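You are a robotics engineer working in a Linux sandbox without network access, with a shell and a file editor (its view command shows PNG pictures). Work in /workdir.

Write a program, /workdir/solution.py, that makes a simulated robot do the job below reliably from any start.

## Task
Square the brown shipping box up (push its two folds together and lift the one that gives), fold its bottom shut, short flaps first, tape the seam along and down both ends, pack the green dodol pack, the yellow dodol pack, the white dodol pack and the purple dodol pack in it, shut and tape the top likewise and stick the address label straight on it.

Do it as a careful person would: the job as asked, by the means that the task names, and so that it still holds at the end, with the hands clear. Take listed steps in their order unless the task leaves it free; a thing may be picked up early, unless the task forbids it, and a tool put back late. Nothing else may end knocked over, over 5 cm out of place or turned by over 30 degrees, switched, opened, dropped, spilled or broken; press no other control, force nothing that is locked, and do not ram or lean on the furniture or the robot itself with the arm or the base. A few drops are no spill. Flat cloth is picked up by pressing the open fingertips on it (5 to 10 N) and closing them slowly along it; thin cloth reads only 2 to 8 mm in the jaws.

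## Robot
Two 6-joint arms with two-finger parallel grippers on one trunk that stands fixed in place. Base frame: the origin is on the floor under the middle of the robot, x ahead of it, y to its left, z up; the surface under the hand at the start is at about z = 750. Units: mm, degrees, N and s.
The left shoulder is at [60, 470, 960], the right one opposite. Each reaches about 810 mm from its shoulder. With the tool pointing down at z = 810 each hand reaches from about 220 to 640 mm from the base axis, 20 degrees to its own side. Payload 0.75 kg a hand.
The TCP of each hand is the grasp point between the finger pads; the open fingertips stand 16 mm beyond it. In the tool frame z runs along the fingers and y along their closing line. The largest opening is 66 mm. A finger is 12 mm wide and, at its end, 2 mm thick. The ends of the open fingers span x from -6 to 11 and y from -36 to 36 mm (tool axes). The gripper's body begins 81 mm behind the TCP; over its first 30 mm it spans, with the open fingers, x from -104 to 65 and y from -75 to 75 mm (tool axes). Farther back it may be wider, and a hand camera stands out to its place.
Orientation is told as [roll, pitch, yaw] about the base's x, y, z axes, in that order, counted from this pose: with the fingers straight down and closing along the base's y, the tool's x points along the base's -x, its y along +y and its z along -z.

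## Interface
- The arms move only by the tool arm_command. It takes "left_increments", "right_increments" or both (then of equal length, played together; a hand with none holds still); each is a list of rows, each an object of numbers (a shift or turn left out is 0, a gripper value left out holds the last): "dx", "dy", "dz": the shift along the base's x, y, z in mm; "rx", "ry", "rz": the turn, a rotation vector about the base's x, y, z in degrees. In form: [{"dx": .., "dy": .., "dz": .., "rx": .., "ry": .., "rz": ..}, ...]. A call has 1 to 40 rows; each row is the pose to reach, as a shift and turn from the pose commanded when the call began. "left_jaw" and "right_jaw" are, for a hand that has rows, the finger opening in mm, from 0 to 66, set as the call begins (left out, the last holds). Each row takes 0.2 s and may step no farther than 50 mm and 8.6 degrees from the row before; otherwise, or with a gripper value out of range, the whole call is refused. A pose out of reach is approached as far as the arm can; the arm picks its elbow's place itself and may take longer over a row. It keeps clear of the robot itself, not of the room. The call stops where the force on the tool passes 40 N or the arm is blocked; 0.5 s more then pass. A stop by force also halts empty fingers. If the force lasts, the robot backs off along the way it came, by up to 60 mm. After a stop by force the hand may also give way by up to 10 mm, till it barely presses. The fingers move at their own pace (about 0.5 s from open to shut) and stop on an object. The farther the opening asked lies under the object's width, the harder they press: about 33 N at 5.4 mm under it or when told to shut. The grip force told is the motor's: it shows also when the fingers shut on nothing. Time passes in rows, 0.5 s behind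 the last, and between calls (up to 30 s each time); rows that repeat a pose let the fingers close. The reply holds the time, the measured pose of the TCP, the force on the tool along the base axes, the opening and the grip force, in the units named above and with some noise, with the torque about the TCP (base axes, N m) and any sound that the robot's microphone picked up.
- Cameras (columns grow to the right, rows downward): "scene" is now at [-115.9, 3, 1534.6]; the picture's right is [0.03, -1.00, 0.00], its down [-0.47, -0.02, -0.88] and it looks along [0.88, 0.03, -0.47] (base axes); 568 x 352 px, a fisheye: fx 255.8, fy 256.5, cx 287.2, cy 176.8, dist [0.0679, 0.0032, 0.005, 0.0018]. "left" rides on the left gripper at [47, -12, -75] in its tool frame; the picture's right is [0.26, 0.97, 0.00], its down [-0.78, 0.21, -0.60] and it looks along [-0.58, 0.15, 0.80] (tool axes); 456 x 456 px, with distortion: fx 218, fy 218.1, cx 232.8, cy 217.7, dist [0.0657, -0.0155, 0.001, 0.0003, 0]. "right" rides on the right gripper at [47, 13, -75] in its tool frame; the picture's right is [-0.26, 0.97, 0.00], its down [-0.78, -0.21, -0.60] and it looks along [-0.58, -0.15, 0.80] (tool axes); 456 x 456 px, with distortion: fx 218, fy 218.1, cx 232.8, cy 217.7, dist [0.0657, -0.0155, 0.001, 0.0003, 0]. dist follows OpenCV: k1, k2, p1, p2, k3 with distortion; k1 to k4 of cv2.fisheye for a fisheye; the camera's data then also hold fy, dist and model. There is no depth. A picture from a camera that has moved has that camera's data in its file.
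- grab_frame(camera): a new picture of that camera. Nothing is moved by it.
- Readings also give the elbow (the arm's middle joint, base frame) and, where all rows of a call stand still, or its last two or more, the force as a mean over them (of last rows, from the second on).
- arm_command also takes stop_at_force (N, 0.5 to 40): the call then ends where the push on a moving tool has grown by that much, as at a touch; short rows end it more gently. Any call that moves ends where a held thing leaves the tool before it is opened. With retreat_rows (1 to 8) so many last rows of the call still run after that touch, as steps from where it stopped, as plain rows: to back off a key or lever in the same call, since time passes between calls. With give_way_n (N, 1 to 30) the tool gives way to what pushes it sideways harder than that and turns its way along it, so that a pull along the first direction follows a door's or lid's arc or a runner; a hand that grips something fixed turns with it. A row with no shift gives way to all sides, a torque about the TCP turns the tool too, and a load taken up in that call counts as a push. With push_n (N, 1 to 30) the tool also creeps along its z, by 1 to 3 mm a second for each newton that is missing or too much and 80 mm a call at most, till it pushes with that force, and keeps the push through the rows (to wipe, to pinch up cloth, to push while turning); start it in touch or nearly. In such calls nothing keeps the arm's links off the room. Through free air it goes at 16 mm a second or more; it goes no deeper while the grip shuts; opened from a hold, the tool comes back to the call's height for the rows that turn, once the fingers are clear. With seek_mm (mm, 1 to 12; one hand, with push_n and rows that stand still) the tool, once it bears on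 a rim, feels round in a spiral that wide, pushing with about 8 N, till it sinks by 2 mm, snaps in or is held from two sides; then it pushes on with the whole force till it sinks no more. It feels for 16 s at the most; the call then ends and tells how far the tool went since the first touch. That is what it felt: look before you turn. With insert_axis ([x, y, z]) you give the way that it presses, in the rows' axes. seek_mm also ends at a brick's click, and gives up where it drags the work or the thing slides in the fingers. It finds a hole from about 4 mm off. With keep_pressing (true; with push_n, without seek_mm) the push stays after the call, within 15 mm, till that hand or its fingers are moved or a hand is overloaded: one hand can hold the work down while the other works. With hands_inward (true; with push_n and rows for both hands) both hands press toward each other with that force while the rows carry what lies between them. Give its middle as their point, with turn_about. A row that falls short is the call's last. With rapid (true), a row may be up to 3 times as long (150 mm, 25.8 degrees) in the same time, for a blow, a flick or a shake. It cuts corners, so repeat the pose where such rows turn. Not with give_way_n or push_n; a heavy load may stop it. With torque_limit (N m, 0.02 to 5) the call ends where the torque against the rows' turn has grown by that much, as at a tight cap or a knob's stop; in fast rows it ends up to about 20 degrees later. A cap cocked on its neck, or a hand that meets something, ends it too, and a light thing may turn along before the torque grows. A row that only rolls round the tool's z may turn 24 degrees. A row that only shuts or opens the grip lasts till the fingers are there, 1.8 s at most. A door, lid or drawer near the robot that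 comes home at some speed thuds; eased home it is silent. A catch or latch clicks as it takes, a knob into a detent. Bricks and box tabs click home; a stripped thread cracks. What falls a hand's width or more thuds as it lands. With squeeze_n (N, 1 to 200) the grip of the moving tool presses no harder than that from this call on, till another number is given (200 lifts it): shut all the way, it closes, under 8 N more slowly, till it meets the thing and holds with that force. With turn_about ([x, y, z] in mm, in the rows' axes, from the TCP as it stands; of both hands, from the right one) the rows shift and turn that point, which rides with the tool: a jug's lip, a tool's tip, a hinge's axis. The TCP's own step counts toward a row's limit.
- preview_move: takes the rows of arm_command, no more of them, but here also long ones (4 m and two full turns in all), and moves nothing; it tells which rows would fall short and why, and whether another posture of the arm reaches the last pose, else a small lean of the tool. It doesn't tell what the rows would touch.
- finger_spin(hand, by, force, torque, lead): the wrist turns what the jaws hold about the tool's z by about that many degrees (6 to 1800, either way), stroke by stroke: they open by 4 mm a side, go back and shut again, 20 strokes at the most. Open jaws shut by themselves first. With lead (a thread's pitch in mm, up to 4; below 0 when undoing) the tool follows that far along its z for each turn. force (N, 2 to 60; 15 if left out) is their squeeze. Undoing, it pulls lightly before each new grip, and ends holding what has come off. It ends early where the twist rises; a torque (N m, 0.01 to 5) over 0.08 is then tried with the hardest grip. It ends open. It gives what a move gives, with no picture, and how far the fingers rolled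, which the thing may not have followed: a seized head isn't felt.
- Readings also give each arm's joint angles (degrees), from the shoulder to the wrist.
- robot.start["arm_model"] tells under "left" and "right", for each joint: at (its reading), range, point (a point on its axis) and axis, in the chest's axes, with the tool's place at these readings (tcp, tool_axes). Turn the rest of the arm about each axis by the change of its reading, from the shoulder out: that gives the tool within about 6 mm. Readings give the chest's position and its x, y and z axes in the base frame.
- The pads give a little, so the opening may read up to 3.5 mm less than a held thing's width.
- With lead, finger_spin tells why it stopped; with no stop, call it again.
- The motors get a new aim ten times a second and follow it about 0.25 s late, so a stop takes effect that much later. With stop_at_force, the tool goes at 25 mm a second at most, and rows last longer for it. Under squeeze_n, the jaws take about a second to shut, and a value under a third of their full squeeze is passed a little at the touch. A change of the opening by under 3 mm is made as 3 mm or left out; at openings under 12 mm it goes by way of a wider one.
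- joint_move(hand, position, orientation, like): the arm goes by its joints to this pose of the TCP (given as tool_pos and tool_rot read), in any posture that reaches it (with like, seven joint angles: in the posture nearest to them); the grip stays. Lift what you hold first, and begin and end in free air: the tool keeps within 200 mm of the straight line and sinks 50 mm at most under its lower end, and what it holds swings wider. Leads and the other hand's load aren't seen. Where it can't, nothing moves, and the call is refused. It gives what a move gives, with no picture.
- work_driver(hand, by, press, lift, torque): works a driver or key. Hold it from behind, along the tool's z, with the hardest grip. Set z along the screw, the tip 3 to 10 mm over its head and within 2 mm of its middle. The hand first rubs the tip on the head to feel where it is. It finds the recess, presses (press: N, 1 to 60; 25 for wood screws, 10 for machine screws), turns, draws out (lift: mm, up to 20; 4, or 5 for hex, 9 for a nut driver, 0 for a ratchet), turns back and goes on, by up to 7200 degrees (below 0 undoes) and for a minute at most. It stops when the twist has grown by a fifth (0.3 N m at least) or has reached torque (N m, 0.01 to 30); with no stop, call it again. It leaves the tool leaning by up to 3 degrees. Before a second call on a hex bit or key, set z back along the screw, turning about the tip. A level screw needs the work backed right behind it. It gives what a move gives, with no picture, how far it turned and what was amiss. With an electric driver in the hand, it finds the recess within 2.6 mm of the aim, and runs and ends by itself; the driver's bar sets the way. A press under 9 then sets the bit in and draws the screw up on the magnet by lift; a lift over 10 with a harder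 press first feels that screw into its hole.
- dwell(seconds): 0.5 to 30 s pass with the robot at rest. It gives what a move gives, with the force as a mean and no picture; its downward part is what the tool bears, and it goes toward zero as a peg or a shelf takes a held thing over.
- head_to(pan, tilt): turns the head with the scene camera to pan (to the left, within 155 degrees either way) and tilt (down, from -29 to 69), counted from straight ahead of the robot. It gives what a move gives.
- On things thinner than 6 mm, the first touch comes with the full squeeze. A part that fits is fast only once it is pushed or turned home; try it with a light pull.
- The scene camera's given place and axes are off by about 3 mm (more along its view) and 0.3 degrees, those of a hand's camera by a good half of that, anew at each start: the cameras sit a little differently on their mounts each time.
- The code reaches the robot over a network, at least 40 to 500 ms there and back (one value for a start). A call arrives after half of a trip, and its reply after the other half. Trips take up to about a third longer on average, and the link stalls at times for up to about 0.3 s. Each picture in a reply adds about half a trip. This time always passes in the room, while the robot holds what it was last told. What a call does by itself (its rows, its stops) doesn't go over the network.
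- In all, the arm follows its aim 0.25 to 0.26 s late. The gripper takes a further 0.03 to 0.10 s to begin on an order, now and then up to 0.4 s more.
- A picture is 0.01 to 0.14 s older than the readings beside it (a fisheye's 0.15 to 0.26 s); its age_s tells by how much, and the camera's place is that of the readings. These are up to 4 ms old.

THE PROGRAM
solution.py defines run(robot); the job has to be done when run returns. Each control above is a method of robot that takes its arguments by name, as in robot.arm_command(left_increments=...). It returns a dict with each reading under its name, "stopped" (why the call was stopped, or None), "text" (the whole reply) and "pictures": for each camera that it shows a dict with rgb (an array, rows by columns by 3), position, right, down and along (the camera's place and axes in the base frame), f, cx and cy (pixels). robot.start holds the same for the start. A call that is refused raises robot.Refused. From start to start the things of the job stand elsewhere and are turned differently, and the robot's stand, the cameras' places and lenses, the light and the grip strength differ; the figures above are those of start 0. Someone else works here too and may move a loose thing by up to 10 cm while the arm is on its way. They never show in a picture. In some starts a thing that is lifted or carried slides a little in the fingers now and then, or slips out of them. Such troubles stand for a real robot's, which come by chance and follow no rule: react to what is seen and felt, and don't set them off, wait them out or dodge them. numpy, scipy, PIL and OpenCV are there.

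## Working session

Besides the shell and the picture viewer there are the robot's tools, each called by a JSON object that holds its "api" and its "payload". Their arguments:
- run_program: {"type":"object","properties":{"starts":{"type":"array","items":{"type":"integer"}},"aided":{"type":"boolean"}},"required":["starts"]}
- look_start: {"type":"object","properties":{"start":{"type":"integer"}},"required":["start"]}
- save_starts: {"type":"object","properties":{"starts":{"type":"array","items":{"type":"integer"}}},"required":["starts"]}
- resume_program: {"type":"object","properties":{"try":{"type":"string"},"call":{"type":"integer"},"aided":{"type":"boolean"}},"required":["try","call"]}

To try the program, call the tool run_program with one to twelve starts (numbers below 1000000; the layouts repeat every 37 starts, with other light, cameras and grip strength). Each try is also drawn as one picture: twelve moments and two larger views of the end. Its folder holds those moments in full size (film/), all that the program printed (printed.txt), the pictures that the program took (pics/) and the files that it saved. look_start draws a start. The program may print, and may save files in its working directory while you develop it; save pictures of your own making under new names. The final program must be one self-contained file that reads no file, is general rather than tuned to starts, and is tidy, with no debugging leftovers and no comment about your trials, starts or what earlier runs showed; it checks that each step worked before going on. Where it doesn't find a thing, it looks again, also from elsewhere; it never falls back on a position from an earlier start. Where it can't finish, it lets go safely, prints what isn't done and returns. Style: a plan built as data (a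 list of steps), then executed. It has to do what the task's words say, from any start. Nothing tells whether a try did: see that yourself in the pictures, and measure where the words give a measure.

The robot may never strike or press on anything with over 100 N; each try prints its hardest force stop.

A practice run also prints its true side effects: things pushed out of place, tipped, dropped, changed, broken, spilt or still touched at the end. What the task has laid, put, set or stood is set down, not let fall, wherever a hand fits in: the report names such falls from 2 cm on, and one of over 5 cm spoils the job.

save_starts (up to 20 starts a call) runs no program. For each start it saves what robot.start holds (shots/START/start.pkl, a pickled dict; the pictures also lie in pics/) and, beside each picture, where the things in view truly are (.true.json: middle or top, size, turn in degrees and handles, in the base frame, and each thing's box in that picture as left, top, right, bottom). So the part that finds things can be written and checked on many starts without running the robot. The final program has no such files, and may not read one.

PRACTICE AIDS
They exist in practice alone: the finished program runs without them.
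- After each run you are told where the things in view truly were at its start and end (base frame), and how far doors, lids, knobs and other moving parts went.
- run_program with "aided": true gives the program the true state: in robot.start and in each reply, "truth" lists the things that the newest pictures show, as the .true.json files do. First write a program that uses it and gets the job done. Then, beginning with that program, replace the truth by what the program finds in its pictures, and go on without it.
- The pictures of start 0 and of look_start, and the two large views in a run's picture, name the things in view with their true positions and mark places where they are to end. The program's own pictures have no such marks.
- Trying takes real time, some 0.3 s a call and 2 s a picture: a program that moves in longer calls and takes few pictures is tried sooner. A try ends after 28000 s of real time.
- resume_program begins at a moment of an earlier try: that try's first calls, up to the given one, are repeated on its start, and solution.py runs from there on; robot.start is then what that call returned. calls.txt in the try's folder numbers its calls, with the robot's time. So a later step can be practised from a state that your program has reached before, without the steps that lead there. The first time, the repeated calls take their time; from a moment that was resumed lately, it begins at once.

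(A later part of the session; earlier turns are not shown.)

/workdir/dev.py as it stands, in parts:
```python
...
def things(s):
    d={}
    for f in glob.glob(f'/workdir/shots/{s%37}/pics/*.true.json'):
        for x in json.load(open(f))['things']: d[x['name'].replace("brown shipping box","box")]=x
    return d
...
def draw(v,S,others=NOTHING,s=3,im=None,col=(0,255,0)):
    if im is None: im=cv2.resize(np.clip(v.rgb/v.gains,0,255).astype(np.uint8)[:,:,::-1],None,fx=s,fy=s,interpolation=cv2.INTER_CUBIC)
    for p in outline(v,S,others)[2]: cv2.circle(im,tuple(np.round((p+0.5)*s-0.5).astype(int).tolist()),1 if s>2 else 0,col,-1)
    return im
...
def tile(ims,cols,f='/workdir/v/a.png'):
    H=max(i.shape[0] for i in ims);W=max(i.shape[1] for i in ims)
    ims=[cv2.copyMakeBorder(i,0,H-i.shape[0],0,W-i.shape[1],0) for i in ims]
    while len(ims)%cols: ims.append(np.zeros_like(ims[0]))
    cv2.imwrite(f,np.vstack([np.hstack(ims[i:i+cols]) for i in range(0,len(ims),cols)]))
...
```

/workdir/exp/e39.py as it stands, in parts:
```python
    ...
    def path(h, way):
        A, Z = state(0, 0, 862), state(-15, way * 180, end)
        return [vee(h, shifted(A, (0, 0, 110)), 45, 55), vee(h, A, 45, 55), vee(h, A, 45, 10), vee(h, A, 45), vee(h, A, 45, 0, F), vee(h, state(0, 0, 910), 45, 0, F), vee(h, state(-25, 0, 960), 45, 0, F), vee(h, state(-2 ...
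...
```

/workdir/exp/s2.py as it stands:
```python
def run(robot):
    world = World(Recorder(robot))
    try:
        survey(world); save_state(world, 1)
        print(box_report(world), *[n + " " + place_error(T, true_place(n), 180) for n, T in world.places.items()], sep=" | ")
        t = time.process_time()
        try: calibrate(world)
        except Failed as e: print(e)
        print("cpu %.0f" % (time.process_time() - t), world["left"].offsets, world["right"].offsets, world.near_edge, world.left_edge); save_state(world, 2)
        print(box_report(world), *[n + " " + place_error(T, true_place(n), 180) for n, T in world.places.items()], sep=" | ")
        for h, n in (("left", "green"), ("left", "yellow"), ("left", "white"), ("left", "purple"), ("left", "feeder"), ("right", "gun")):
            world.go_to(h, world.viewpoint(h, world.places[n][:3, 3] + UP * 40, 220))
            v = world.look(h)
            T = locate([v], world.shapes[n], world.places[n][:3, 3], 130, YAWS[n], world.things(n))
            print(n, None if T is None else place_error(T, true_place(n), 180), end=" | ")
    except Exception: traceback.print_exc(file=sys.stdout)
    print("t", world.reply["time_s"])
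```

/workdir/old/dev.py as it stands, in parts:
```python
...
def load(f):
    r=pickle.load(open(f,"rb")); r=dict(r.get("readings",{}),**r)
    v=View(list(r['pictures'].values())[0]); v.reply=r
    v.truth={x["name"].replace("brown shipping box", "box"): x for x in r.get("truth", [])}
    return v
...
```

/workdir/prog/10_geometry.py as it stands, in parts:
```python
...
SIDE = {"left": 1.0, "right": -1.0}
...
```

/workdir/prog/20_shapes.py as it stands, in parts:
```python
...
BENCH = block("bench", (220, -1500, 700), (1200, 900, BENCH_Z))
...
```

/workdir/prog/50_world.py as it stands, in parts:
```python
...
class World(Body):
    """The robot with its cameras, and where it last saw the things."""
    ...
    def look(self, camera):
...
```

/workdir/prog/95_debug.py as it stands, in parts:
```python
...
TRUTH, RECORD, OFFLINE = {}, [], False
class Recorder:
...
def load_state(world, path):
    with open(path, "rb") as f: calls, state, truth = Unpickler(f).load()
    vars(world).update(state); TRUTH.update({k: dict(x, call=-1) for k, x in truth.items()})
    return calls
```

```bash
cd /workdir && ./mk.sh prog/{00,10,20,30,40,50}_*.py prog/95_debug.py exp/s2.py && cat src/debug.py && cat exp/e8.py exp/e9.py exp/e11.py
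```

```text
built
import pickle, json, os
np.set_printoptions(precision=1, suppress=True, linewidth=200)
DRY = False
KNOWN = {26: {"left": vec(-.13, .14, -.58, 1.04, .21, 1.6), "right": vec(-.75, -.7, .62, 2.43, -.74, -.73)}}

def truth(r):
    return {x["name"].replace("brown shipping box", "box"): x for x in r.get("truth", [])}

def snap(b, cam, name=None):
    v = b.look(cam)
    if name:
        with open(name + ".pkl", "wb") as f:
            pickle.dump(dict(v.reply, readings={k: x for k, x in b.reply.items() if k not in ("pictures", "truth")}, camT=v.T, tools={h: b[h].T for h in SIDE}), f)
        cv2.imwrite(name + ".png", v.rgb[:, :, ::-1])
    return v

def show(b, tag, *hands):
    for h in hands or SIDE:
        a = b[h]
        print(tag, h[0], "t%.0f" % b.reply["time_s"], a.T[:3, 3], "e", a.T[:3, 3] - a.aim[:3, 3], "%.1f" % gap(a.T, a.aim)[1], "F", a.force.round(), "w", a.opening)

def down(p, yaw=0, tilt=0, az=None):
    """tool down, turned by yaw, leaning so that it points toward azimuth az"""
    az = yaw if az is None else az
    return pose(rot(rot(UP, az) @ vec(0, -1, 0), tilt) @ rot(UP, yaw) @ TOOL_DOWN if tilt else rot(UP, yaw) @ TOOL_DOWN, p)

def boxtruth(r, tag=""):
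    t = truth(r)
    s = tag
    if "box" in t: s += " box %s yaw %s tilt %s" % (t["box"]["centre"], t["box"]["yaw"], t["box"]["tilt"])
    for k, x in t.items():
        if k.startswith("box ") and "now" in x: s += " %s=%d" % ("".join(w[0] for w in k.split()[1:]), x["now"])
    print(s)

def begin(robot, start=26, sync=True):
    b = Body(robot)
    for h in SIDE:
        b[h].offsets = KNOWN[start][h]
        b[h].aim_q = b[h].q
        if sync: b.swing(h, b[h].T, b[h].q)
    return b

def guntruth(r, tag=""):
    t = truth(r)
    print(tag, [(k, {a: v for a, v in x.items() if a not in ("name", "box")}) for k, x in t.items() if "tape" in k])

def aim_cam(h, campos, target, up=UP, below=20):
    """tool pose whose camera stands at campos and sees target `below` degrees from the middle, away from the fingers"""
    Rc = Rotation.from_matrix(CAM_AXES[h]).as_matrix()
    z = unit(np.asarray(target, float) - campos)
    y = unit(up - z * np.dot(up, z))
    C = np.column_stack([np.cross(y, z), y, z]) @ rot(vec(1, 0, 0), -below)
    R = C @ Rc.T
    return pose(R, np.asarray(campos, float) - R @ CAM_AT[h])
CAM_AT = {"left": vec(47, -12, -75), "right": vec(47, 13, -75)}
CAM_AXES = {"left": np.array([[0.26, 0.97, 0.0], [-0.78, 0.21, -0.6], [-0.58, 0.15, 0.8]]).T, "right": np.array([[-0.26, 0.97, 0.0], [-0.78, -0.21, -0.6], [-0.58, -0.15, 0.8]]).T}

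ROLLER = vec(141, -50, 0)
def gun_in_hand(b, H0, r):
    x = truth(r)["red tape gun"]; T = b["right"].T
    def make(p): return pose(from_rotvec((p[4], p[0], p[5])), (p[1], p[2], p[3])) @ H0
    def res(p):
        G = T @ make(p)
        return np.r_[G[:3, 3] - x["centre"], apply(G, (-93.6, -18, 0)) - x["handles"][0], (math.degrees(math.acos(G[2, 2])) - x["tilt"]), p[4] * 0.7, p[5] * 0.3, p[1:4] * 0.02]
    f = least_squares(res, np.zeros(6)); print("in hand", f.x, "%.1f" % np.abs(f.fun).max())
    return make(f.x)

def touching(R, point, at):
    """pose with axes R whose tool-frame point `at` lies on `point`"""
    return pose(R, np.asarray(point, float) - R @ np.asarray(at, float))

def lean(az, t):
    """unit vector leaning t from straight down toward azimuth az"""
    a, t = math.radians(az), math.radians(t)
    return vec(math.cos(a) * math.sin(t), math.sin(a) * math.sin(t), -math.cos(t))

def best_flip(b, hand, poses):
    """the path as given or rolled by 180, whichever keeps the joints farther from their ends"""
    best = None
    for flip in (0, 180):
        path = [T @ pose(rot(UP, flip)) for T in poses]
        for q in postures(hand, path[0]):
            qs = []
            for T, _ in spaced({0: path[0]}, {0: path}, 30, 6)[0]:
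                n = nearest_posture(hand, T, q)
                if n is None or np.abs(n - q).max() > 40: qs = None; break
                qs.append(n); q = n
            if qs is None: continue
            score = min(min(joint_margin(q) for q in qs), 25) - 0.05 * np.abs(qs[0] - b[hand].q)[3:].sum()
            if best is None or score > best[0]: best = (score, path, qs)
    if best is None: raise Failed("no path for " + hand)
    print(hand, "score %.0f" % best[0], best[2][0], best[2][-1])
    return best[1], best[2][0]

def boxpose(r):
    """box frame from the truth of its walls and flaps"""
    t = truth(r); P, Q = [], []
    M = box_plates(90, np.zeros((2, 4)))[0]
    for w, n in enumerate(("front", "right", "back", "left")):
        x = t.get("box %s wall" % n) if w else t.get("box")
        if x: P.append(M[w]); Q.append(x["centre"])
        for e, s in (("bottom", -1), ("top", 1)):
            x = t.get("box %s %s flap" % (n, e))
            if x: P.append(M[w] + UP * s * HALF_HEIGHT[w]); Q.append(x["pivot"])
    P, Q = np.array(P), np.array(Q, float)
    R = Rotation.align_vectors(Q - Q.mean(0), P - P.mean(0))[0].as_matrix()
    T = pose(R, Q.mean(0) - R @ P.mean(0))
    print("box at", T[:3, 3], "x", T[:3, 0].round(2).tolist(), "z", T[:3, 2].round(2).tolist(), "n", len(P), "err %.1f" % np.abs(apply(T, P) - Q).max())
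    return T

LOG = []
_call = Body.call
def _logged(self, name, **a):
    out = _call(self, name, **a)
    r = self.reply
    for h in SIDE:
        arm = self[h]
        tq = nearest_posture(h, arm.told, arm.read_q)
        if tq is not None and not out: LOG.append((h, name, r["time_s"], tq, arm.read_q, r[h + "_wrist_force"], r[h + "_torque"], arm.lean, arm.load[0]))
    if not DRY:
        with open("log.pkl", "wb") as f: pickle.dump(LOG, f)
    return out
Body.call = _logged
def heard(b): return [l for l in b.reply["text"].split("\n") if "heard" in l]

def station(B, z=930.5): return pose(rot(UP, wrap(math.degrees(math.atan2(B[1, 0], B[0, 0])), 180)), (B[0, 3], B[1, 3], z))
def finger(S, h, x, y, z, tilt, turn=0, roll=0, which=0, side=11):
    s = SIDE[h]
    M = rot(UP, turn) @ rot(vec(0, 1, 0), roll) @ tool_axes(lean(-90 * s, tilt), (s, 0, 0))
    return S @ touching(M, (x, y, z), (side, which * s * 34, 16))
def roller_at(S, H, x, z, tilt=0, y=0, f=(0, 0)):
    M = rot(Y_AXIS, -tilt) @ np.column_stack([(0, 0, -1), (1, 0, 0), (0, -1, 0)])
    return S @ pose(M, vec(x, y, z) - M @ ROLLER) @ inv(H), S[:3, :3] @ vec(f[0], 0, f[1])
GUN_H = inv(down((-52, -18, -4), 0, 38) @ pose(rot(UP, 180)))
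import io, contextlib
def gun_report(b, tag, r, S, H, h):
    with contextlib.redirect_stdout(io.StringIO()):
        S2 = station(boxpose(r), S[2, 3])
        H2 = gun_in_hand(b, H, r) if not DRY and "red tape gun" in truth(r) else H
    R = b["right"]; G = inv(S2) @ R.T @ H2; D = inv(S) @ S2
    print(tag, "roller", apply(G, ROLLER), "kin", apply(inv(S) @ R.T @ H, ROLLER), "tilt %.0f" % math.degrees(math.atan2(G[0, 0], -G[2, 0])), "skew %.0f" % math.degrees(G[0, 2]), "box", D[:2, 3], "%.1f" % math.degrees(D[1, 0]), h, "dq", nearest_posture("right", R.told, R.read_q) - R.read_q)

def route(b, hand, *options, quiet=False):
    """the best of several paths, and the posture to begin it in"""
    best = None
    for k, path in enumerate(options):
        poses = [T for T, _ in spaced({0: path[0]}, {0: path}, 30, 6)[0]]
        for q in postures(hand, poses[0]):
            qs = [q]
            for T in poses:
                n = nearest_posture(hand, T, qs[-1])
                if not in_range(n, 2) or np.abs(n - qs[-1]).max() > 35: break
                qs.append(n)
            else:
                score = min(min(joint_margin(q) for q in qs), 25) - 0.03 * np.abs(qs[0] - b[hand].q)[3:].sum()
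                if best is None or score > best[0]: best = (score, k, qs)
    if best is None: raise Failed("no path for " + hand)
    if not quiet: print(hand, "option", best[1], "score %.0f" % best[0], best[2][0], best[2][-1], "min|q5| %.0f" % min(abs(q[4]) for q in best[2]))
    return options[best[1]], best[2][0]

def gun_back(b, G=pose(rot(UP, 10), (459, -498, 779)), turn=238):
    R = b["right"]
    grasp = G @ down((-58, -18, 0), 180)
    def held(p, yaw, at): M = rot(UP, yaw) @ rot(Y_AXIS, p) @ GUN_H[:3, :3].T; return pose(M, at)
    path = [shifted(grasp, (0, 0, 70)), grasp] + [shifted(grasp, G[:3, :3] @ vec(193 * (1 - math.cos(a)), 0, 193 * math.sin(a))) for a in (0.25, 0.5, 0.75)] + [held(38, 10 + turn * t, (450, -500 + 80 * t, 1000 + 50 * t)) for t in np.linspace(0, 1, 6)] + [held(85, 10 + turn, (500, -330, 1100))]
    b.move("right", shifted(R.aim, (60, -120, 0)), *path[:4:-1], step=25)
    b.move("right", path[4], path[3], step=10)
    R.load = (0.25, vec(50, 0, 45))
    b.move("right", path[2], path[1], step=10)
    R.load, R.tip = (0, vec(0, 0, 0)), vec(0, 0, 16)
    b.move("right", path[1], hold=2)
    b.grip("right", 46); b.move("right", path[0], shifted(path[0], (0, 0, 130)), jaw=46)

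def quiet_box(b, tag=None):
    r = snap(b, "scene", tag).reply
    with contextlib.redirect_stdout(io.StringIO()): B = boxpose(r)
    t = truth(r)
    print(tag, "t%.0f" % b.reply["time_s"], "box", B[:3, 3], "yaw %.1f" % wrap(math.degrees(math.atan2(B[1, 0], B[0, 0])), 180), "tilt %.1f" % math.degrees(math.acos(min(1, abs(B[2, 2])))), " ".join("%s=%d" % ("".join(w[0] for w in k.split()[1:]), x["now"]) for k, x in sorted(t.items()) if k.startswith("box ") and "now" in x and "flap" in k and (B[2, 2] > 0) == ("top" in k)))
    return B, t
def errs(b, *hands): return " ".join("%s %s" % (h[0], b[h].T[:3, 3] - b[h].aim[:3, 3]) for h in hands or SIDE)

def hands_gap(b):
    from scipy.spatial import cKDTree
    P, Q = (apply(b[h].aim, hand_points(b[h].opening)) for h in SIDE)
    return cKDTree(P).query(Q)[0].min()

def gun_pick(b, G=pose(rot(UP, 10), (459, -498, 779)), turn=238):
    R = b["right"]
    grasp = G @ down((-52, -18, -4), 180)
    def held(p, yaw, at): M = rot(UP, yaw) @ rot(Y_AXIS, p) @ GUN_H[:3, :3].T; return pose(M, at)
    path = [shifted(grasp, (0, 0, 70)), grasp] + [shifted(grasp, G[:3, :3] @ vec(193 * (1 - math.cos(a)), 0, 193 * math.sin(a))) for a in (0.25, 0.5, 0.75)] + [held(38, 10 + turn * t, (450, -500 + 80 * t, 1000 + 50 * t)) for t in np.linspace(0, 1, 6)] + [held(85, 10 + turn, (500, -330, 1100))]
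    path, q = route(b, "right", path)
    b.move("right", shifted(R.aim, (0, -80, 90)), jaw=46)
    b.swing("right", shifted(path[0], (0, 0, 120)), q)
    b.move("right", path[0]); b.settle("right"); snap(b, "right", "gun0"); b.move("right", grasp, step=15)
    b.grip("right", 0); print("gun grip", R.opening)
    R.load = (0.25, vec(50, 0, 45)); b.move("right", *path[2:5], step=12)
    R.load = (0.4, vec(50, 0, 45)); b.move("right", path[5], step=12)
    b.move("right", *path[6:], step=25, turn=7)
    return GUN_H if DRY else gun_in_hand(b, GUN_H, snap(b, "scene", "gun3").reply)

def run(robot):
    b = begin(robot)
    b.call("head_to", pan=-12, tilt=52)
    x0, yB = 440, -207
    PL, PR = vec(3, -3, 12), vec(12, 0, 12)
    def hands(theta, alpha, pre, shift=0, lift=0):
        k = min(theta / 70, 1)
        a, be = math.radians(alpha), math.radians(theta - alpha)
        out = 3 * k - pre
        A = vec(x0, yB - shift + 220 * math.cos(a), 754.5 + 220 * math.sin(a))
        C = vec(x0, yB - shift - 160 * math.cos(be), 756 + 160 * math.sin(be))
        d = unit(A - C)
        RL = tool_axes(lean(-90, 30 + 15 * k), (0, 1, 0))
        RR = tool_axes(lean(90, 10 - 13 * k), (1, 0, 0))
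        if RR[1, 0] < 0: RR = RR @ rot(UP, 180)
        return touching(RL, A + d * out + UP * lift, PL), touching(RR, C - d * out + UP * lift, PR)
    def go(states, **kw):
        p = [hands(*s) for s in states]
        return b.go({"left": [x[0] for x in p], "right": [x[1] for x in p]}, **kw)
    def rep(tag):
        A, C = apply(b["left"].T, PL), apply(b["right"].T, PR)
        d = np.linalg.norm(A - C)
        print(tag, "A", A, "C", C, "theta %.0f" % math.degrees(math.acos(np.clip(((d - 5) ** 2 - 220 ** 2 - 160 ** 2) / 2 / 220 / 160, -1, 1))), b["left"].force, b["right"].force)
        boxtruth(snap(b, "scene", "s_" + tag).reply)
    go([(2, 0, -12, 0, 120), (2, 0, -12, 0, 15)], jaws={"left": 0, "right": 66})
    b.settle("left", "right")
    go([(2, 0, -12, 0, 0)], step=6); show(b, "down")
    go([(2, 0, 7, 0, 0)], step=5); rep("in")
    last = 2
    for th in (12, 30, 60, 90, 112):
        go([(t, 0.22 * t, 7, max(0, t - 12) * 0.9) for t in np.linspace(last, th, 5)[1:]], step=12); rep("t%d" % th)
        last = th
    snap(b, "left", "l0"); snap(b, "right", "r0")
    go([(100, 12, 4, 90), (92, 4, 0, 90)], step=8); rep("relax")
    go([(92, 2, -25, 90), (92, 2, -40, 90, 60)], step=8); rep("off")
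    b.call("dwell", seconds=20); rep("wait")

def run(robot):
    b = begin(robot)
    x0, yB = 440, -207
    PL, PR = vec(3, -3, 12), vec(12, 0, 12)
    def hands(theta, alpha, pre, shift=0, lift=0):
        k = min(theta / 70, 1); m = np.clip((theta - 112) / 28, 0, 1)
        a, be = math.radians(alpha), math.radians(theta - alpha)
        out = 3 * k - pre
        A = vec(x0, yB - shift + 220 * math.cos(a), 754.5 + 220 * math.sin(a))
        C = vec(x0, yB - shift - 160 * math.cos(be), 756 + 160 * math.sin(be))
        d = unit(A - C)
        RL = tool_axes(lean(-90, 30 + 15 * k - 10 * m), (0, 1, 0))
        RR = tool_axes(lean(90, 10 - 13 * k + 28 * m), (1, 0, 0))
        if RR[1, 0] < 0: RR = RR @ rot(UP, 180)
        return touching(RL, A + d * out + UP * lift, PL), touching(RR, C - d * out + UP * lift, PR)
    def go(states, **kw):
        p = [hands(*s) for s in states]
        return b.go({"left": [x[0] for x in p], "right": [x[1] for x in p]}, **kw)
    def rep(tag):
        A, C = apply(b["left"].T, PL), apply(b["right"].T, PR)
        d = np.linalg.norm(A - C)
        print(tag, "A", A, "C", C, "theta %.0f" % math.degrees(math.acos(np.clip(((d - 5) ** 2 - 220 ** 2 - 160 ** 2) / 2 / 220 / 160, -1, 1))), b["left"].force, b["right"].force)
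        boxtruth(snap(b, "scene", "s_" + tag).reply)
    go([(112, 25, 7, 60)]); rep("a")
    go([(124, 38, 7, 30), (136, 50, 7, 10)], step=8); rep("b")
    b.call("dwell", seconds=15); rep("c")
    go([(124, 38, 7, 30), (112, 25, 7, 70), (100, 12, 4, 90), (92, 4, 0, 90)], step=12); rep("relax")
    go([(92, 2, -25, 90), (92, 2, -50, 90, 60)], step=12); rep("off")
    b.call("dwell", seconds=10); rep("wait")

def run(robot):
    b = begin(robot)
    B0 = boxpose(snap(b, "scene", "s0").reply)
    h = "right"
    psi = math.radians(0)
    grasp = pose(tool_axes((math.sin(psi), 0, math.cos(psi)), (0, 1, 0)), (0, 81.7, -129 + 22))
    def state(pitch, yaw, extra):
        a = math.radians(pitch)
        R = rot(UP, yaw) @ rot(Y_AXIS, pitch) @ np.column_stack([(0, 1, 0), (0, 0, 1), (1, 0, 0)])
        return pose(R, (440, -190, 750 + 129 * math.sin(a) + 83.5 * math.cos(a) + extra))
    G0 = B0 @ grasp
    path = [shifted(G0, -40 * G0[:3, 2]), G0] + [state(p, y, 30) @ grasp for p, y in ((0, 0), (20, -5), (40, -15), (60, -30), (75, -45), (85, -60), (90, -75), (90, -90))] + [state(90, -90, 0) @ grasp]
    path, q0 = best_flip(b, h, path)
    b.move("left", shifted(b["left"].aim, (0, 100, 200)))
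    b.move(h, shifted(b[h].aim, (0, -40, 1080 - b[h].aim[2, 3])), jaw=40)
    b.swing(h, shifted(path[0], (0, 0, 100)), q0)
    def go(i, j, **kw):
        b.move(h, *path[i:j], **kw); show(b, "%d" % j, h); r = snap(b, "scene", "s%d" % j).reply; boxtruth(r); boxpose(r)
    go(0, 1); b.settle(h)
    go(1, 2, step=15)
    b.grip(h, 0); show(b, "grip", h)
    go(2, 3, step=8)
    go(3, 5, step=15, turn=5)
    go(5, 7, step=15, turn=5)
    go(7, 10, step=15, turn=5)
    go(10, 11, step=6)
    b.grip(h, 40)
    b.move(h, shifted(path[-1], -70 * path[-1][:3, 2]))
    r = snap(b, "scene", "end").reply; boxtruth(r); boxpose(r)
```

{"api": "run_program", "payload": {"starts": [36,23,20,6], "aided": true}}

```text
start 36: the program ran to its end; ended at 200 s after 59 calls; force stops 0; side effects: none; picture: runs/059_start36/film.png
truly, at the start (base frame, mm): green dodol pack middle [331.0, 97.0, 768.0], turned 21.0 degrees; brown shipping box inside top [463.0, -230.0, 833.0], turned -105.0 degrees; yellow dodol pack middle [309.0, -19.0, 768.0], turned 23.0 degrees; white dodol pack middle [467.0, 73.0, 768.0], turned 5.0 degrees; purple dodol pack middle [475.0, -30.0, 768.0], turned -51.0 degrees; address label middle [569.0, -19.0, 825.0], turned -84.0 degrees; brown shipping box back bottom flap middle [375.0, -371.0, 761.0], turned to 0.0 degrees (shut 90.0, open 0.0); brown shipping box back wall middle [461.0, -395.0, 761.0], turned to 178.0 degrees (shut 90.0, open 0.0); brown shipping box front bottom flap middle [418.0, -217.0, 752.0], turned to 0.0 degrees (shut 90.0, open 0.0); brown shipping box left bottom flap middle [430.0, -189.0, 758.0], turned to 0.0 degrees (shut 90.0, open 0.0); brown shipping box left wall middle [511.0, -212.0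, 758.0], turned to 2.0 degrees (shut 90.0, open 0.0); label feeder middle [607.0, -15.0, 787.0], turned -84.0 degrees; brown shipping box back top flap middle [546.0, -419.0, 761.0], turned to 0.0 degrees (shut 90.0, open 0.0); brown shipping box front top flap middle [589.0, -265.0, 752.0], turned to 0.0 degrees (shut 90.0, open 0.0); brown shipping box left top flap middle [593.0, -234.0, 758.0], turned to 0.0 degrees (shut 90.0, open 0.0); red tape gun middle [519.0, -615.0, 779.0], turned 11.0 degrees
truly, at the end (base frame, mm): brown shipping box middle [503.0, -241.0, 752.0], turned -105.0 degrees; green dodol pack middle [331.0, 97.0, 768.0], turned 21.0 degrees; brown shipping box inside top [463.0, -230.0, 833.0], turned -105.0 degrees; yellow dodol pack middle [309.0, -19.0, 768.0], turned 23.0 degrees; white dodol pack middle [467.0, 73.0, 768.0], turned 5.0 degrees; purple dodol pack middle [475.0, -30.0, 768.0], turned -51.0 degrees; address label middle [569.0, -19.0, 825.0], turned -84.0 degrees; label feeder middle [607.0, -15.0, 787.0], turned -84.0 degrees; red tape gun middle [519.0, -615.0, 779.0], turned 11.0 degrees; brown shipping box right top flap middle [534.0, -447.0, 755.0], turned to -0.0 degrees (shut 90.0, open 0.0); brown shipping box back top flap middle [546.0, -419.0, 761.0], turned to 0.0 degrees (shut 90.0, open 0.0); brown shipping box right wall middle [453.0, -424.0, 755.0], turned to 2.0 degrees (shut 90.0, open 0.0); brown shipping box left wall middle [511.0, -212.0, 758.0], turned to 2.0 degrees (shut 90.0, open 0.0); brown shipping box left bottom flap middle [430.0, -189.0, 758.0], turned to 0.0 degrees (shut 90.0, open 0.0); brown shipping box back wall middle [461.0, -395.0, 761.0], turned to 178.0 degrees (shut 90.0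, open 0.0); gold foil roll middle [800.0, -668.0, 855.0], turned 90.0 degrees
truly, parts that move: brown shipping box back bottom flap turns from 90 (shut) to 0 (open) degrees: 0 at the start, 0 to 0 on the way, 0 at the end; brown shipping box back wall turns from 90 (shut) to 0 (open) degrees: 178 at the start, 178 to 178 on the way, 178 at the end; brown shipping box front bottom flap turns from 90 (shut) to 0 (open) degrees: 0 at the start, 0 to 0 on the way, 0 at the end; brown shipping box left bottom flap turns from 90 (shut) to 0 (open) degrees: 0 at the start, 0 to 0 on the way, 0 at the end; brown shipping box left wall turns from 90 (shut) to 0 (open) degrees: 2 at the start, 2 to 2 on the way, 2 at the end; brown shipping box back top flap turns from 90 (shut) to 0 (open) degrees: 0 at the start, 0 to 0 on the way, 0 at the end; brown shipping box front top flap turns from 90 (shut) to 0 (open) degrees: 0 at the start, 0 to 0 on the way, 0 at the end; brown shipping box left top flap turns from 90 (shut) to 0 (open) degrees: 0 at the start, 0 to 0 on the way, 0 at the end
 | feeder 2.7 8.5 0.6 | gun 10.6 5.6 0.4 | green 0.5 6.1 0.4 | purple 2.4 7.0 -0.3 | yellow 2.3 6.0 -0.1 | white 1.6 7.5 -1.2
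cpu 8 [ 1.1  0.4 -0.4 -3.   0.4  2.2] [-0.5 -0.1 -0.   2.2  0.8 -0.3] 230.0 160.0
box l 480 -315 -105 err -1.4 2.7 0.0 z 0.2 tilt 0 sq 2/2 flaps [0 0 0 0]/[0 0 0 0] | feeder -4.5 2.4 -0.1 | gun -2.7 5.4 -0.8 | green -2.5 2.7 -0.2 | purple -3.4 2.7 -1.0 | yellow -2.1 3.4 -0.9 | white -2.9 2.7 -1.5
green -0.6 2.6 0.2 | yellow -0.3 2.2 -0.1 | white -1.0 1.8 -0.1 | purple -1.8 2.7 -0.7 | feeder -1.6 1.5 -0.4 | gun 0.8 5.7 -0.1 | t 199.8

start 23: the program ran to its end; ended at 231 s after 61 calls; force stops 0; side effects: none; picture: runs/059_start23/film.png
truly, at the start (base frame, mm): green dodol pack middle [356.0, 9.0, 768.0], turned -4.0 degrees; brown shipping box inside top [464.0, -260.0, 833.0], turned -113.0 degrees; yellow dodol pack middle [351.0, -77.0, 768.0], turned 147.0 degrees; white dodol pack middle [537.0, 68.0, 768.0], turned 2.0 degrees; purple dodol pack middle [508.0, -9.0, 768.0], turned 167.0 degrees; address label middle [629.0, -71.0, 825.0], turned -64.0 degrees; brown shipping box left bottom flap middle [437.0, -215.0, 758.0], turned to 0.0 degrees (shut 90.0, open 0.0); brown shipping box front bottom flap middle [421.0, -242.0, 752.0], turned to 0.0 degrees (shut 90.0, open 0.0); brown shipping box left wall middle [515.0, -249.0, 758.0], turned to 2.0 degrees (shut 90.0, open 0.0); brown shipping box back bottom flap middle [358.0, -388.0, 761.0], turned to 0.0 degrees (shut 90.0, open 0.0); brown shipping box back wall middle [440.0, -424.0, 761.0], turned to 178.0 degrees (shut 90.0, open 0.0); brown shipping box left top flap middle [593.0, -283.0, 758.0], turned to 0.0 degrees (shut 90.0, open 0.0); brown shipping box front top flap middle [585.0, -312.0, 752.0], turned to 0.0 degrees (shut 90.0, open 0.0); brown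 shipping box back top flap middle [521.0, -459.0, 761.0], turned to 0.0 degrees (shut 90.0, open 0.0); label feeder middle [663.0, -54.0, 787.0], turned -64.0 degrees
truly, at the end (base frame, mm): brown shipping box middle [503.0, -277.0, 752.0], turned -113.0 degrees; green dodol pack middle [356.0, 9.0, 768.0], turned -4.0 degrees; brown shipping box inside top [464.0, -260.0, 833.0], turned -113.0 degrees; yellow dodol pack middle [351.0, -77.0, 768.0], turned 147.0 degrees; white dodol pack middle [537.0, 68.0, 768.0], turned 2.0 degrees; purple dodol pack middle [508.0, -9.0, 768.0], turned 167.0 degrees; address label middle [629.0, -71.0, 825.0], turned -64.0 degrees; label feeder middle [663.0, -54.0, 787.0], turned -64.0 degrees; red tape gun middle [609.0, -670.0, 779.0], turned 18.0 degrees; gold foil roll middle [850.0, -718.0, 855.0], turned 90.0 degrees; brown shipping box back top flap middle [521.0, -459.0, 761.0], turned to 0.0 degrees (shut 90.0, open 0.0); spare tape roll middle [870.0, -2.0, 774.0], turned 90.0 degrees; brown shipping box left wall middle [515.0, -249.0, 758.0], turned to 2.0 degrees (shut 90.0, open 0.0); brown shipping box left bottom flap middle [437.0, -215.0, 758.0], turned to 0.0 degrees (shut 90.0, open 0.0); brown shipping box left top flap middle [593.0, -283.0, 758.0], turned to 0.0 degrees (shut 90.0, open 0.0); dodol bar middle [438.0, -922.0, 769.0], turned -87.0 degrees
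truly, parts that move: brown shipping box left bottom flap turns from 90 (shut) to 0 (open) degrees: 0 at the start, 0 to 0 on the way, 0 at the end; brown shipping box front bottom flap turns from 90 (shut) to 0 (open) degrees: 0 at the start, 0 to 0 on the way, 0 at the end; brown shipping box left wall turns from 90 (shut) to 0 (open) degrees: 2 at the start, 2 to 2 on the way, 2 at the end; brown shipping box back bottom flap turns from 90 (shut) to 0 (open) degrees: 0 at the start, 0 to 0 on the way, 0 at the end; brown shipping box back wall turns from 90 (shut) to 0 (open) degrees: 178 at the start, 178 to 178 on the way, 178 at the end; brown shipping box left top flap turns from 90 (shut) to 0 (open) degrees: 0 at the start, 0 to 0 on the way, 0 at the end; brown shipping box front top flap turns from 90 (shut) to 0 (open) degrees: 0 at the start, 0 to 0 on the way, 0 at the end; brown shipping box back top flap turns from 90 (shut) to 0 (open) degrees: 0 at the start, 0 to 0 on the way, 0 at the end
solution.py:1145: UserWarning: Optimal rotation is not uniquely or poorly defined for the given sets of vectors.
  R = Rotation.align_vectors(Q - Q.mean(0), P - P.mean(0))[0].as_matrix()
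box l 479 -348 -113 err 70.8 149.8 0.1 z 21.8 tilt 180 sq 2/2 flaps [0 0 0 0]/[0 0 0 0] | feeder 9.9 4.6 -1.5 | gun - | green 5.7 4.9 1.5 | purple 7.8 5.3 2.5 | yellow 6.7 4.2 0.5 | white 8.6 4.7 -0.5
cpu 7 [ 0.6  0.1 -0.1 -0.1 -1.1  3.2] [-1.  -0.2  0.1  1.6  1.4 -0.1] 278.0 104.0
box l 469 -353 -114 err -2.5 -2.8 -0.7 z 0.2 tilt 0 sq 2/2 flaps [0 0 0 0]/[0 0 0 0] | feeder 0.4 -5.4 -2.3 | gun - | green 0.2 -1.5 0.8 | purple 1.3 -2.8 2.1 | yellow -0.2 -1.9 0.6 | white 2.1 -3.9 -1.0
green 0.9 -3.1 0.6 | yellow -0.6 -2.4 -1.1 | white 0.5 -4.8 -0.4 | purple -0.6 -3.6 -0.3 | feeder 0.2 -5.5 -0.5 | gun -4.3 -1.8 0.2 | t 230.9

start 20: the program ran to its end; ended at 215 s after 60 calls; force stops 0; side effects: none; picture: runs/059_start20/film.png
truly, at the start (base frame, mm): brown shipping box middle [432.0, -9.0, 752.0], turned -85.0 degrees; green dodol pack middle [311.0, 299.0, 768.0], turned 112.0 degrees; brown shipping box inside top [390.0, -13.0, 833.0], turned -85.0 degrees; yellow dodol pack middle [347.0, 173.0, 768.0], turned 86.0 degrees; white dodol pack middle [416.0, 288.0, 768.0], turned -13.0 degrees; purple dodol pack middle [472.0, 182.0, 768.0], turned -49.0 degrees; address label middle [576.0, 194.0, 825.0], turned -87.0 degrees; brown shipping box left bottom flap middle [344.0, 14.0, 758.0], turned to 0.0 degrees (shut 90.0, open 0.0); brown shipping box front bottom flap middle [343.0, -16.0, 752.0], turned to 0.0 degrees (shut 90.0, open 0.0); brown shipping box left wall middle [429.0, 21.0, 758.0], turned to 2.0 degrees (shut 90.0, open 0.0); brown shipping box back bottom flap middle [356.0, -176.0, 761.0], turned to 0.0 degrees (shut 90.0, open 0.0); brown shipping box back wall middle [444.0, -169.0, 761.0], turned to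 178.0 degrees (shut 90.0, open 0.0); brown shipping box left top flap middle [514.0, 27.0, 758.0], turned to 0.0 degrees (shut 90.0, open 0.0); brown shipping box front top flap middle [520.0, -2.0, 752.0], turned to 0.0 degrees (shut 90.0, open 0.0); brown shipping box back top flap middle [533.0, -162.0, 761.0], turned to 0.0 degrees (shut 90.0, open 0.0); label feeder middle [614.0, 195.0, 787.0], turned -87.0 degrees
truly, at the end (base frame, mm): brown shipping box middle [432.0, -9.0, 752.0], turned -85.0 degrees; green dodol pack middle [311.0, 299.0, 768.0], turned 112.0 degrees; brown shipping box inside top [390.0, -13.0, 833.0], turned -85.0 degrees; yellow dodol pack middle [347.0, 173.0, 768.0], turned 86.0 degrees; white dodol pack middle [416.0, 288.0, 768.0], turned -13.0 degrees; purple dodol pack middle [472.0, 182.0, 768.0], turned -49.0 degrees; address label middle [576.0, 194.0, 825.0], turned -87.0 degrees; label feeder middle [614.0, 195.0, 787.0], turned -87.0 degrees; red tape gun middle [496.0, -370.0, 779.0], turned 23.0 degrees; brown shipping box right wall middle [446.0, -199.0, 755.0], turned to 2.0 degrees (shut 90.0, open 0.0); brown shipping box right top flap middle [531.0, -192.0, 755.0], turned to -0.0 degrees (shut 90.0, open 0.0); brown shipping box back wall middle [444.0, -169.0, 761.0], turned to 178.0 degrees (shut 90.0, open 0.0); brown shipping box back top flap middle [533.0, -162.0, 761.0], turned to 0.0 degrees (shut 90.0, open 0.0); brown shipping box left top flap middle [514.0, 27.0, 758.0], turned to 0.0 degrees (shut 90.0, open 0.0); spare tape roll middle [820.0, 248.0, 774.0], turned 90.0 degrees; brown shipping box right bottom flap middle [362.0, -205.0, 755.0], turned to -0.0 degrees (shut 90.0, open 0.0)
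truly, parts that move: brown shipping box left bottom flap turns from 90 (shut) to 0 (open) degrees: 0 at the start, 0 to 0 on the way, 0 at the end; brown shipping box front bottom flap turns from 90 (shut) to 0 (open) degrees: 0 at the start, 0 to 0 on the way, 0 at the end; brown shipping box left wall turns from 90 (shut) to 0 (open) degrees: 2 at the start, 2 to 2 on the way, 2 at the end; brown shipping box back bottom flap turns from 90 (shut) to 0 (open) degrees: 0 at the start, 0 to 0 on the way, 0 at the end; brown shipping box back wall turns from 90 (shut) to 0 (open) degrees: 178 at the start, 178 to 178 on the way, 178 at the end; brown shipping box left top flap turns from 90 (shut) to 0 (open) degrees: 0 at the start, 0 to 0 on the way, 0 at the end; brown shipping box front top flap turns from 90 (shut) to 0 (open) degrees: 0 at the start, 0 to 0 on the way, 0 at the end; brown shipping box back top flap turns from 90 (shut) to 0 (open) degrees: 0 at the start, 0 to 0 on the way, 0 at the end
 | feeder -1.5 2.6 -0.1 | gun - | green -2.8 3.8 -2.0 | purple -1.7 3.0 0.6 | yellow -0.3 4.3 0.4 | white -0.2 3.8 1.3
cpu 8 [ 0.2  0.5 -0.9  1.8 -2.7  2.1] [-1.2 -0.1  0.1  0.4  0.3  2. ] 234.0 346.0
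 | feeder 6.1 -10.7 -0.7 | gun 1.8 -5.0 -1.8 | green 8.3 -7.2 -1.4 | purple 7.3 -9.0 -0.2 | yellow 8.6 -6.9 -1.1 | white 9.6 -8.2 -0.4
green 11.3 -5.7 -1.0 | yellow 9.8 -7.0 -1.1 | white 12.0 -7.1 -0.5 | purple 9.6 -9.2 0.2 | feeder 9.9 -9.9 -0.9 | gun 1.8 -5.8 -0.6 | t 214.7

start 6: the program ran to its end; ended at 203 s after 58 calls; force stops 0; side effects: none; picture: runs/059_start6/film.png
truly, at the start (base frame, mm): green dodol pack middle [367.0, 128.0, 768.0], turned -56.0 degrees; brown shipping box inside top [461.0, -202.0, 833.0], turned -121.0 degrees; yellow dodol pack middle [428.0, 13.0, 768.0], turned 108.0 degrees; white dodol pack middle [485.0, 156.0, 768.0], turned 2.0 degrees; purple dodol pack middle [526.0, 27.0, 768.0], turned -49.0 degrees; address label middle [641.0, 118.0, 825.0], turned -105.0 degrees; brown shipping box front bottom flap middle [421.0, -178.0, 752.0], turned to 0.0 degrees (shut 90.0, open 0.0); brown shipping box left bottom flap middle [439.0, -154.0, 758.0], turned to 0.0 degrees (shut 90.0, open 0.0); brown shipping box back bottom flap middle [339.0, -315.0, 761.0], turned to 0.0 degrees (shut 90.0, open 0.0); brown shipping box left wall middle [512.0, -197.0, 758.0], turned to 2.0 degrees (shut 90.0, open 0.0); brown shipping box back wall middle [415.0, -361.0, 761.0], turned to 178.0 degrees (shut 90.0, open 0.0); brown shipping box left top flap middle [585.0, -241.0, 758.0], turned to 0.0 degrees (shut 90.0, open 0.0); brown shipping box front top flap middle [573.0, -268.0, 752.0], turned to 0.0 degrees (shut 90.0, open 0.0); brown shipping box back top flap middle [492.0, -406.0, 761.0], turned to 0.0 degrees (shut 90.0, open 0.0); label feeder middle [677.0, 108.0, 787.0], turned -105.0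 degrees; red tape gun middle [530.0, -559.0, 779.0], turned -2.0 degrees
truly, at the end (base frame, mm): green dodol pack middle [367.0, 128.0, 768.0], turned -56.0 degrees; brown shipping box inside top [461.0, -202.0, 833.0], turned -121.0 degrees; yellow dodol pack middle [428.0, 13.0, 768.0], turned 108.0 degrees; white dodol pack middle [485.0, 156.0, 768.0], turned 2.0 degrees; purple dodol pack middle [526.0, 27.0, 768.0], turned -49.0 degrees; address label middle [641.0, 118.0, 825.0], turned -105.0 degrees; label feeder middle [677.0, 108.0, 787.0], turned -105.0 degrees; red tape gun middle [530.0, -559.0, 779.0], turned -2.0 degrees; brown shipping box right top flap middle [473.0, -430.0, 755.0], turned to -0.0 degrees (shut 90.0, open 0.0); brown shipping box back top flap middle [492.0, -406.0, 761.0], turned to 0.0 degrees (shut 90.0, open 0.0); spare tape roll middle [870.0, 98.0, 774.0], turned 90.0 degrees; brown shipping box back wall middle [415.0, -361.0, 761.0], turned to 178.0 degrees (shut 90.0, open 0.0); dodol bar middle [438.0, -822.0, 769.0], turned -87.0 degrees; gold foil roll middle [850.0, -618.0, 855.0], turned 90.0 degrees; brown shipping box front top flap middle [573.0, -268.0, 752.0], turned to 0.0 degrees (shut 90.0, open 0.0); small plastic board middle [405.0, -822.0, 754.0], turned -90.0 degrees
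truly, parts that move: brown shipping box front bottom flap turns from 90 (shut) to 0 (open) degrees: 0 at the start, 0 to 0 on the way, 0 at the end; brown shipping box left bottom flap turns from 90 (shut) to 0 (open) degrees: 0 at the start, 0 to 0 on the way, 0 at the end; brown shipping box back bottom flap turns from 90 (shut) to 0 (open) degrees: 0 at the start, 0 to 0 on the way, 0 at the end; brown shipping box left wall turns from 90 (shut) to 0 (open) degrees: 2 at the start, 2 to 2 on the way, 2 at the end; brown shipping box back wall turns from 90 (shut) to 0 (open) degrees: 178 at the start, 178 to 178 on the way, 178 at the end; brown shipping box left top flap turns from 90 (shut) to 0 (open) degrees: 0 at the start, 0 to 0 on the way, 0 at the end; brown shipping box front top flap turns from 90 (shut) to 0 (open) degrees: 0 at the start, 0 to 0 on the way, 0 at the end; brown shipping box back top flap turns from 90 (shut) to 0 (open) degrees: 0 at the start, 0 to 0 on the way, 0 at the end
 | feeder -3.6 -2.5 0.5 | gun 1.3 0.7 -0.6 | green -2.7 -1.6 0.6 | purple -1.9 -2.9 0.5 | yellow -0.9 -3.1 -0.6 | white -2.0 -1.8 0.3
cpu 8 [ 0.8 -0.2  0.2 -1.6 -0.   2.4] [ 0.8 -0.6  0.9 -2.5  0.1  1.3] 274.0 204.0
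box l 453 -294 -120 err -3.2 -1.9 0.1 z 0.2 tilt 0 sq 2/2 flaps [0 0 0 0]/[0 0 0 0] | feeder -6.8 -1.5 0.2 | gun -2.2 -0.1 -0.6 | green -6.9 -0.9 0.9 | purple -5.9 -2.2 0.2 | yellow -4.6 -2.1 -0.2 | white -5.9 -0.8 0.8
green -1.9 0.1 1.2 | yellow -2.0 -0.4 -0.4 | white -2.3 -0.6 0.1 | purple -2.6 -1.0 0.6 | feeder -1.8 -2.2 -0.1 | gun -2.5 -1.0 0.5 | t 203.0
```

```bash
cd /workdir
cat >> dev.py <<'E'
def records(run):
    out=[]
    with open(f'/workdir/runs/{run}/record.pkl','rb') as f:
        while True:
            try: out.append(pickle.load(f))
            except EOFError: break
    return out
def decoded(r): return dict(r,pictures={c:dict(p,rgb=cv2.imdecode(p['rgb'],1)) for c,p in r.get('pictures',{}).items()})
class Replay:
    class Refused(Exception): pass
    def __init__(s,run,at=0): s.log=records(run); s.i=at+1; s.start=decoded(s.log[at][2])
    def __getattr__(s,name):
        def call(**a):
            n,_,r=s.log[s.i]; s.i+=1
            assert n==name,(s.i,n,name)
            if 'refused' in r: raise s.Refused(r['refused'])
            return decoded(r)
        return call
OFFLINE=True
def seen(run,state=None):
    """a world and all the views of a record, each with the truth known by then"""
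    log=records(run); R=Replay(run); TRUTH.clear(); w=World(Recorder(R)); views=[]
    if state is not None: load_state(w,f'/workdir/runs/{run}/state%02d.pkl'%state)
    for i,(n,a,r) in enumerate(log[1:],1):
        R.i=i
        if 'refused' in r: continue
        if n=='grab_frame': v=w.look(a['camera']); v.call=i; v.truth=dict(TRUTH); v.opening={h:w[h].opening for h in SIDE}; v.tools={h:w[h].T for h in SIDE}; views.append(v)
        else: w.call(n)
    return w,views
E
ls runs/059_start20 runs/059_start20/pics | head -60; cat > exp/c1.py <<'E'
import sys; sys.path.insert(0,'/workdir')
from dev import *
run=sys.argv[1]
w,views=seen(run,2)
print([(v.camera[0],v.call) for v in views])
ims=[draw(v,w.things(),BENCH,s=1) for v in views if v.camera!='scene']
tile([cv2.resize(i,None,fx=0.7,fy=0.7,interpolation=cv2.INTER_AREA) for i in ims],6)
E
python3 exp/c1.py 059_start20
```

```text
runs/059_start20:
calls.txt
film
film.png
pics
printed.txt
record.pkl
solution.py
state01.pkl
state02.pkl

runs/059_start20/pics:
000_left.json
000_left.png
000_right.json
000_right.png
000_scene.json
000_scene.png
008_scene.json
008_scene.png
009_scene.json
009_scene.png
012_left.json
012_left.png
015_left.json
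015_left.png
019_left.json
019_left.png
022_left.json
022_left.png
026_left.json
026_left.png
029_left.json
029_left.png
034_left.json
034_left.png
037_left.json
037_left.png
042_right.json
042_right.png
045_right.json
045_right.png
049_right.json
049_right.png
053_right.json
053_right.png
056_right.json
056_right.png
060_right.json
060_right.png
063_right.json
063_right.png
065_right.json
065_right.png
068_scene.json
068_scene.png
070_left.json
070_left.png
073_left.json
073_left.png
[('s', 6), ('s', 7), ('l', 9), ('l', 11), ('l', 14), ('l', 16), ('l', 19), ('l', 21), ('l', 24), ('l', 26), ('r', 29), ('r', 31), ('r', 34), ('r', 37), ('r', 39), ('r', 42), ('r', 44), ('r', 46), ('s', 48), ('l', 50), ('l', 52), ('l', 54), ('l', 56), ('l', 58), ('r', 60)]
```

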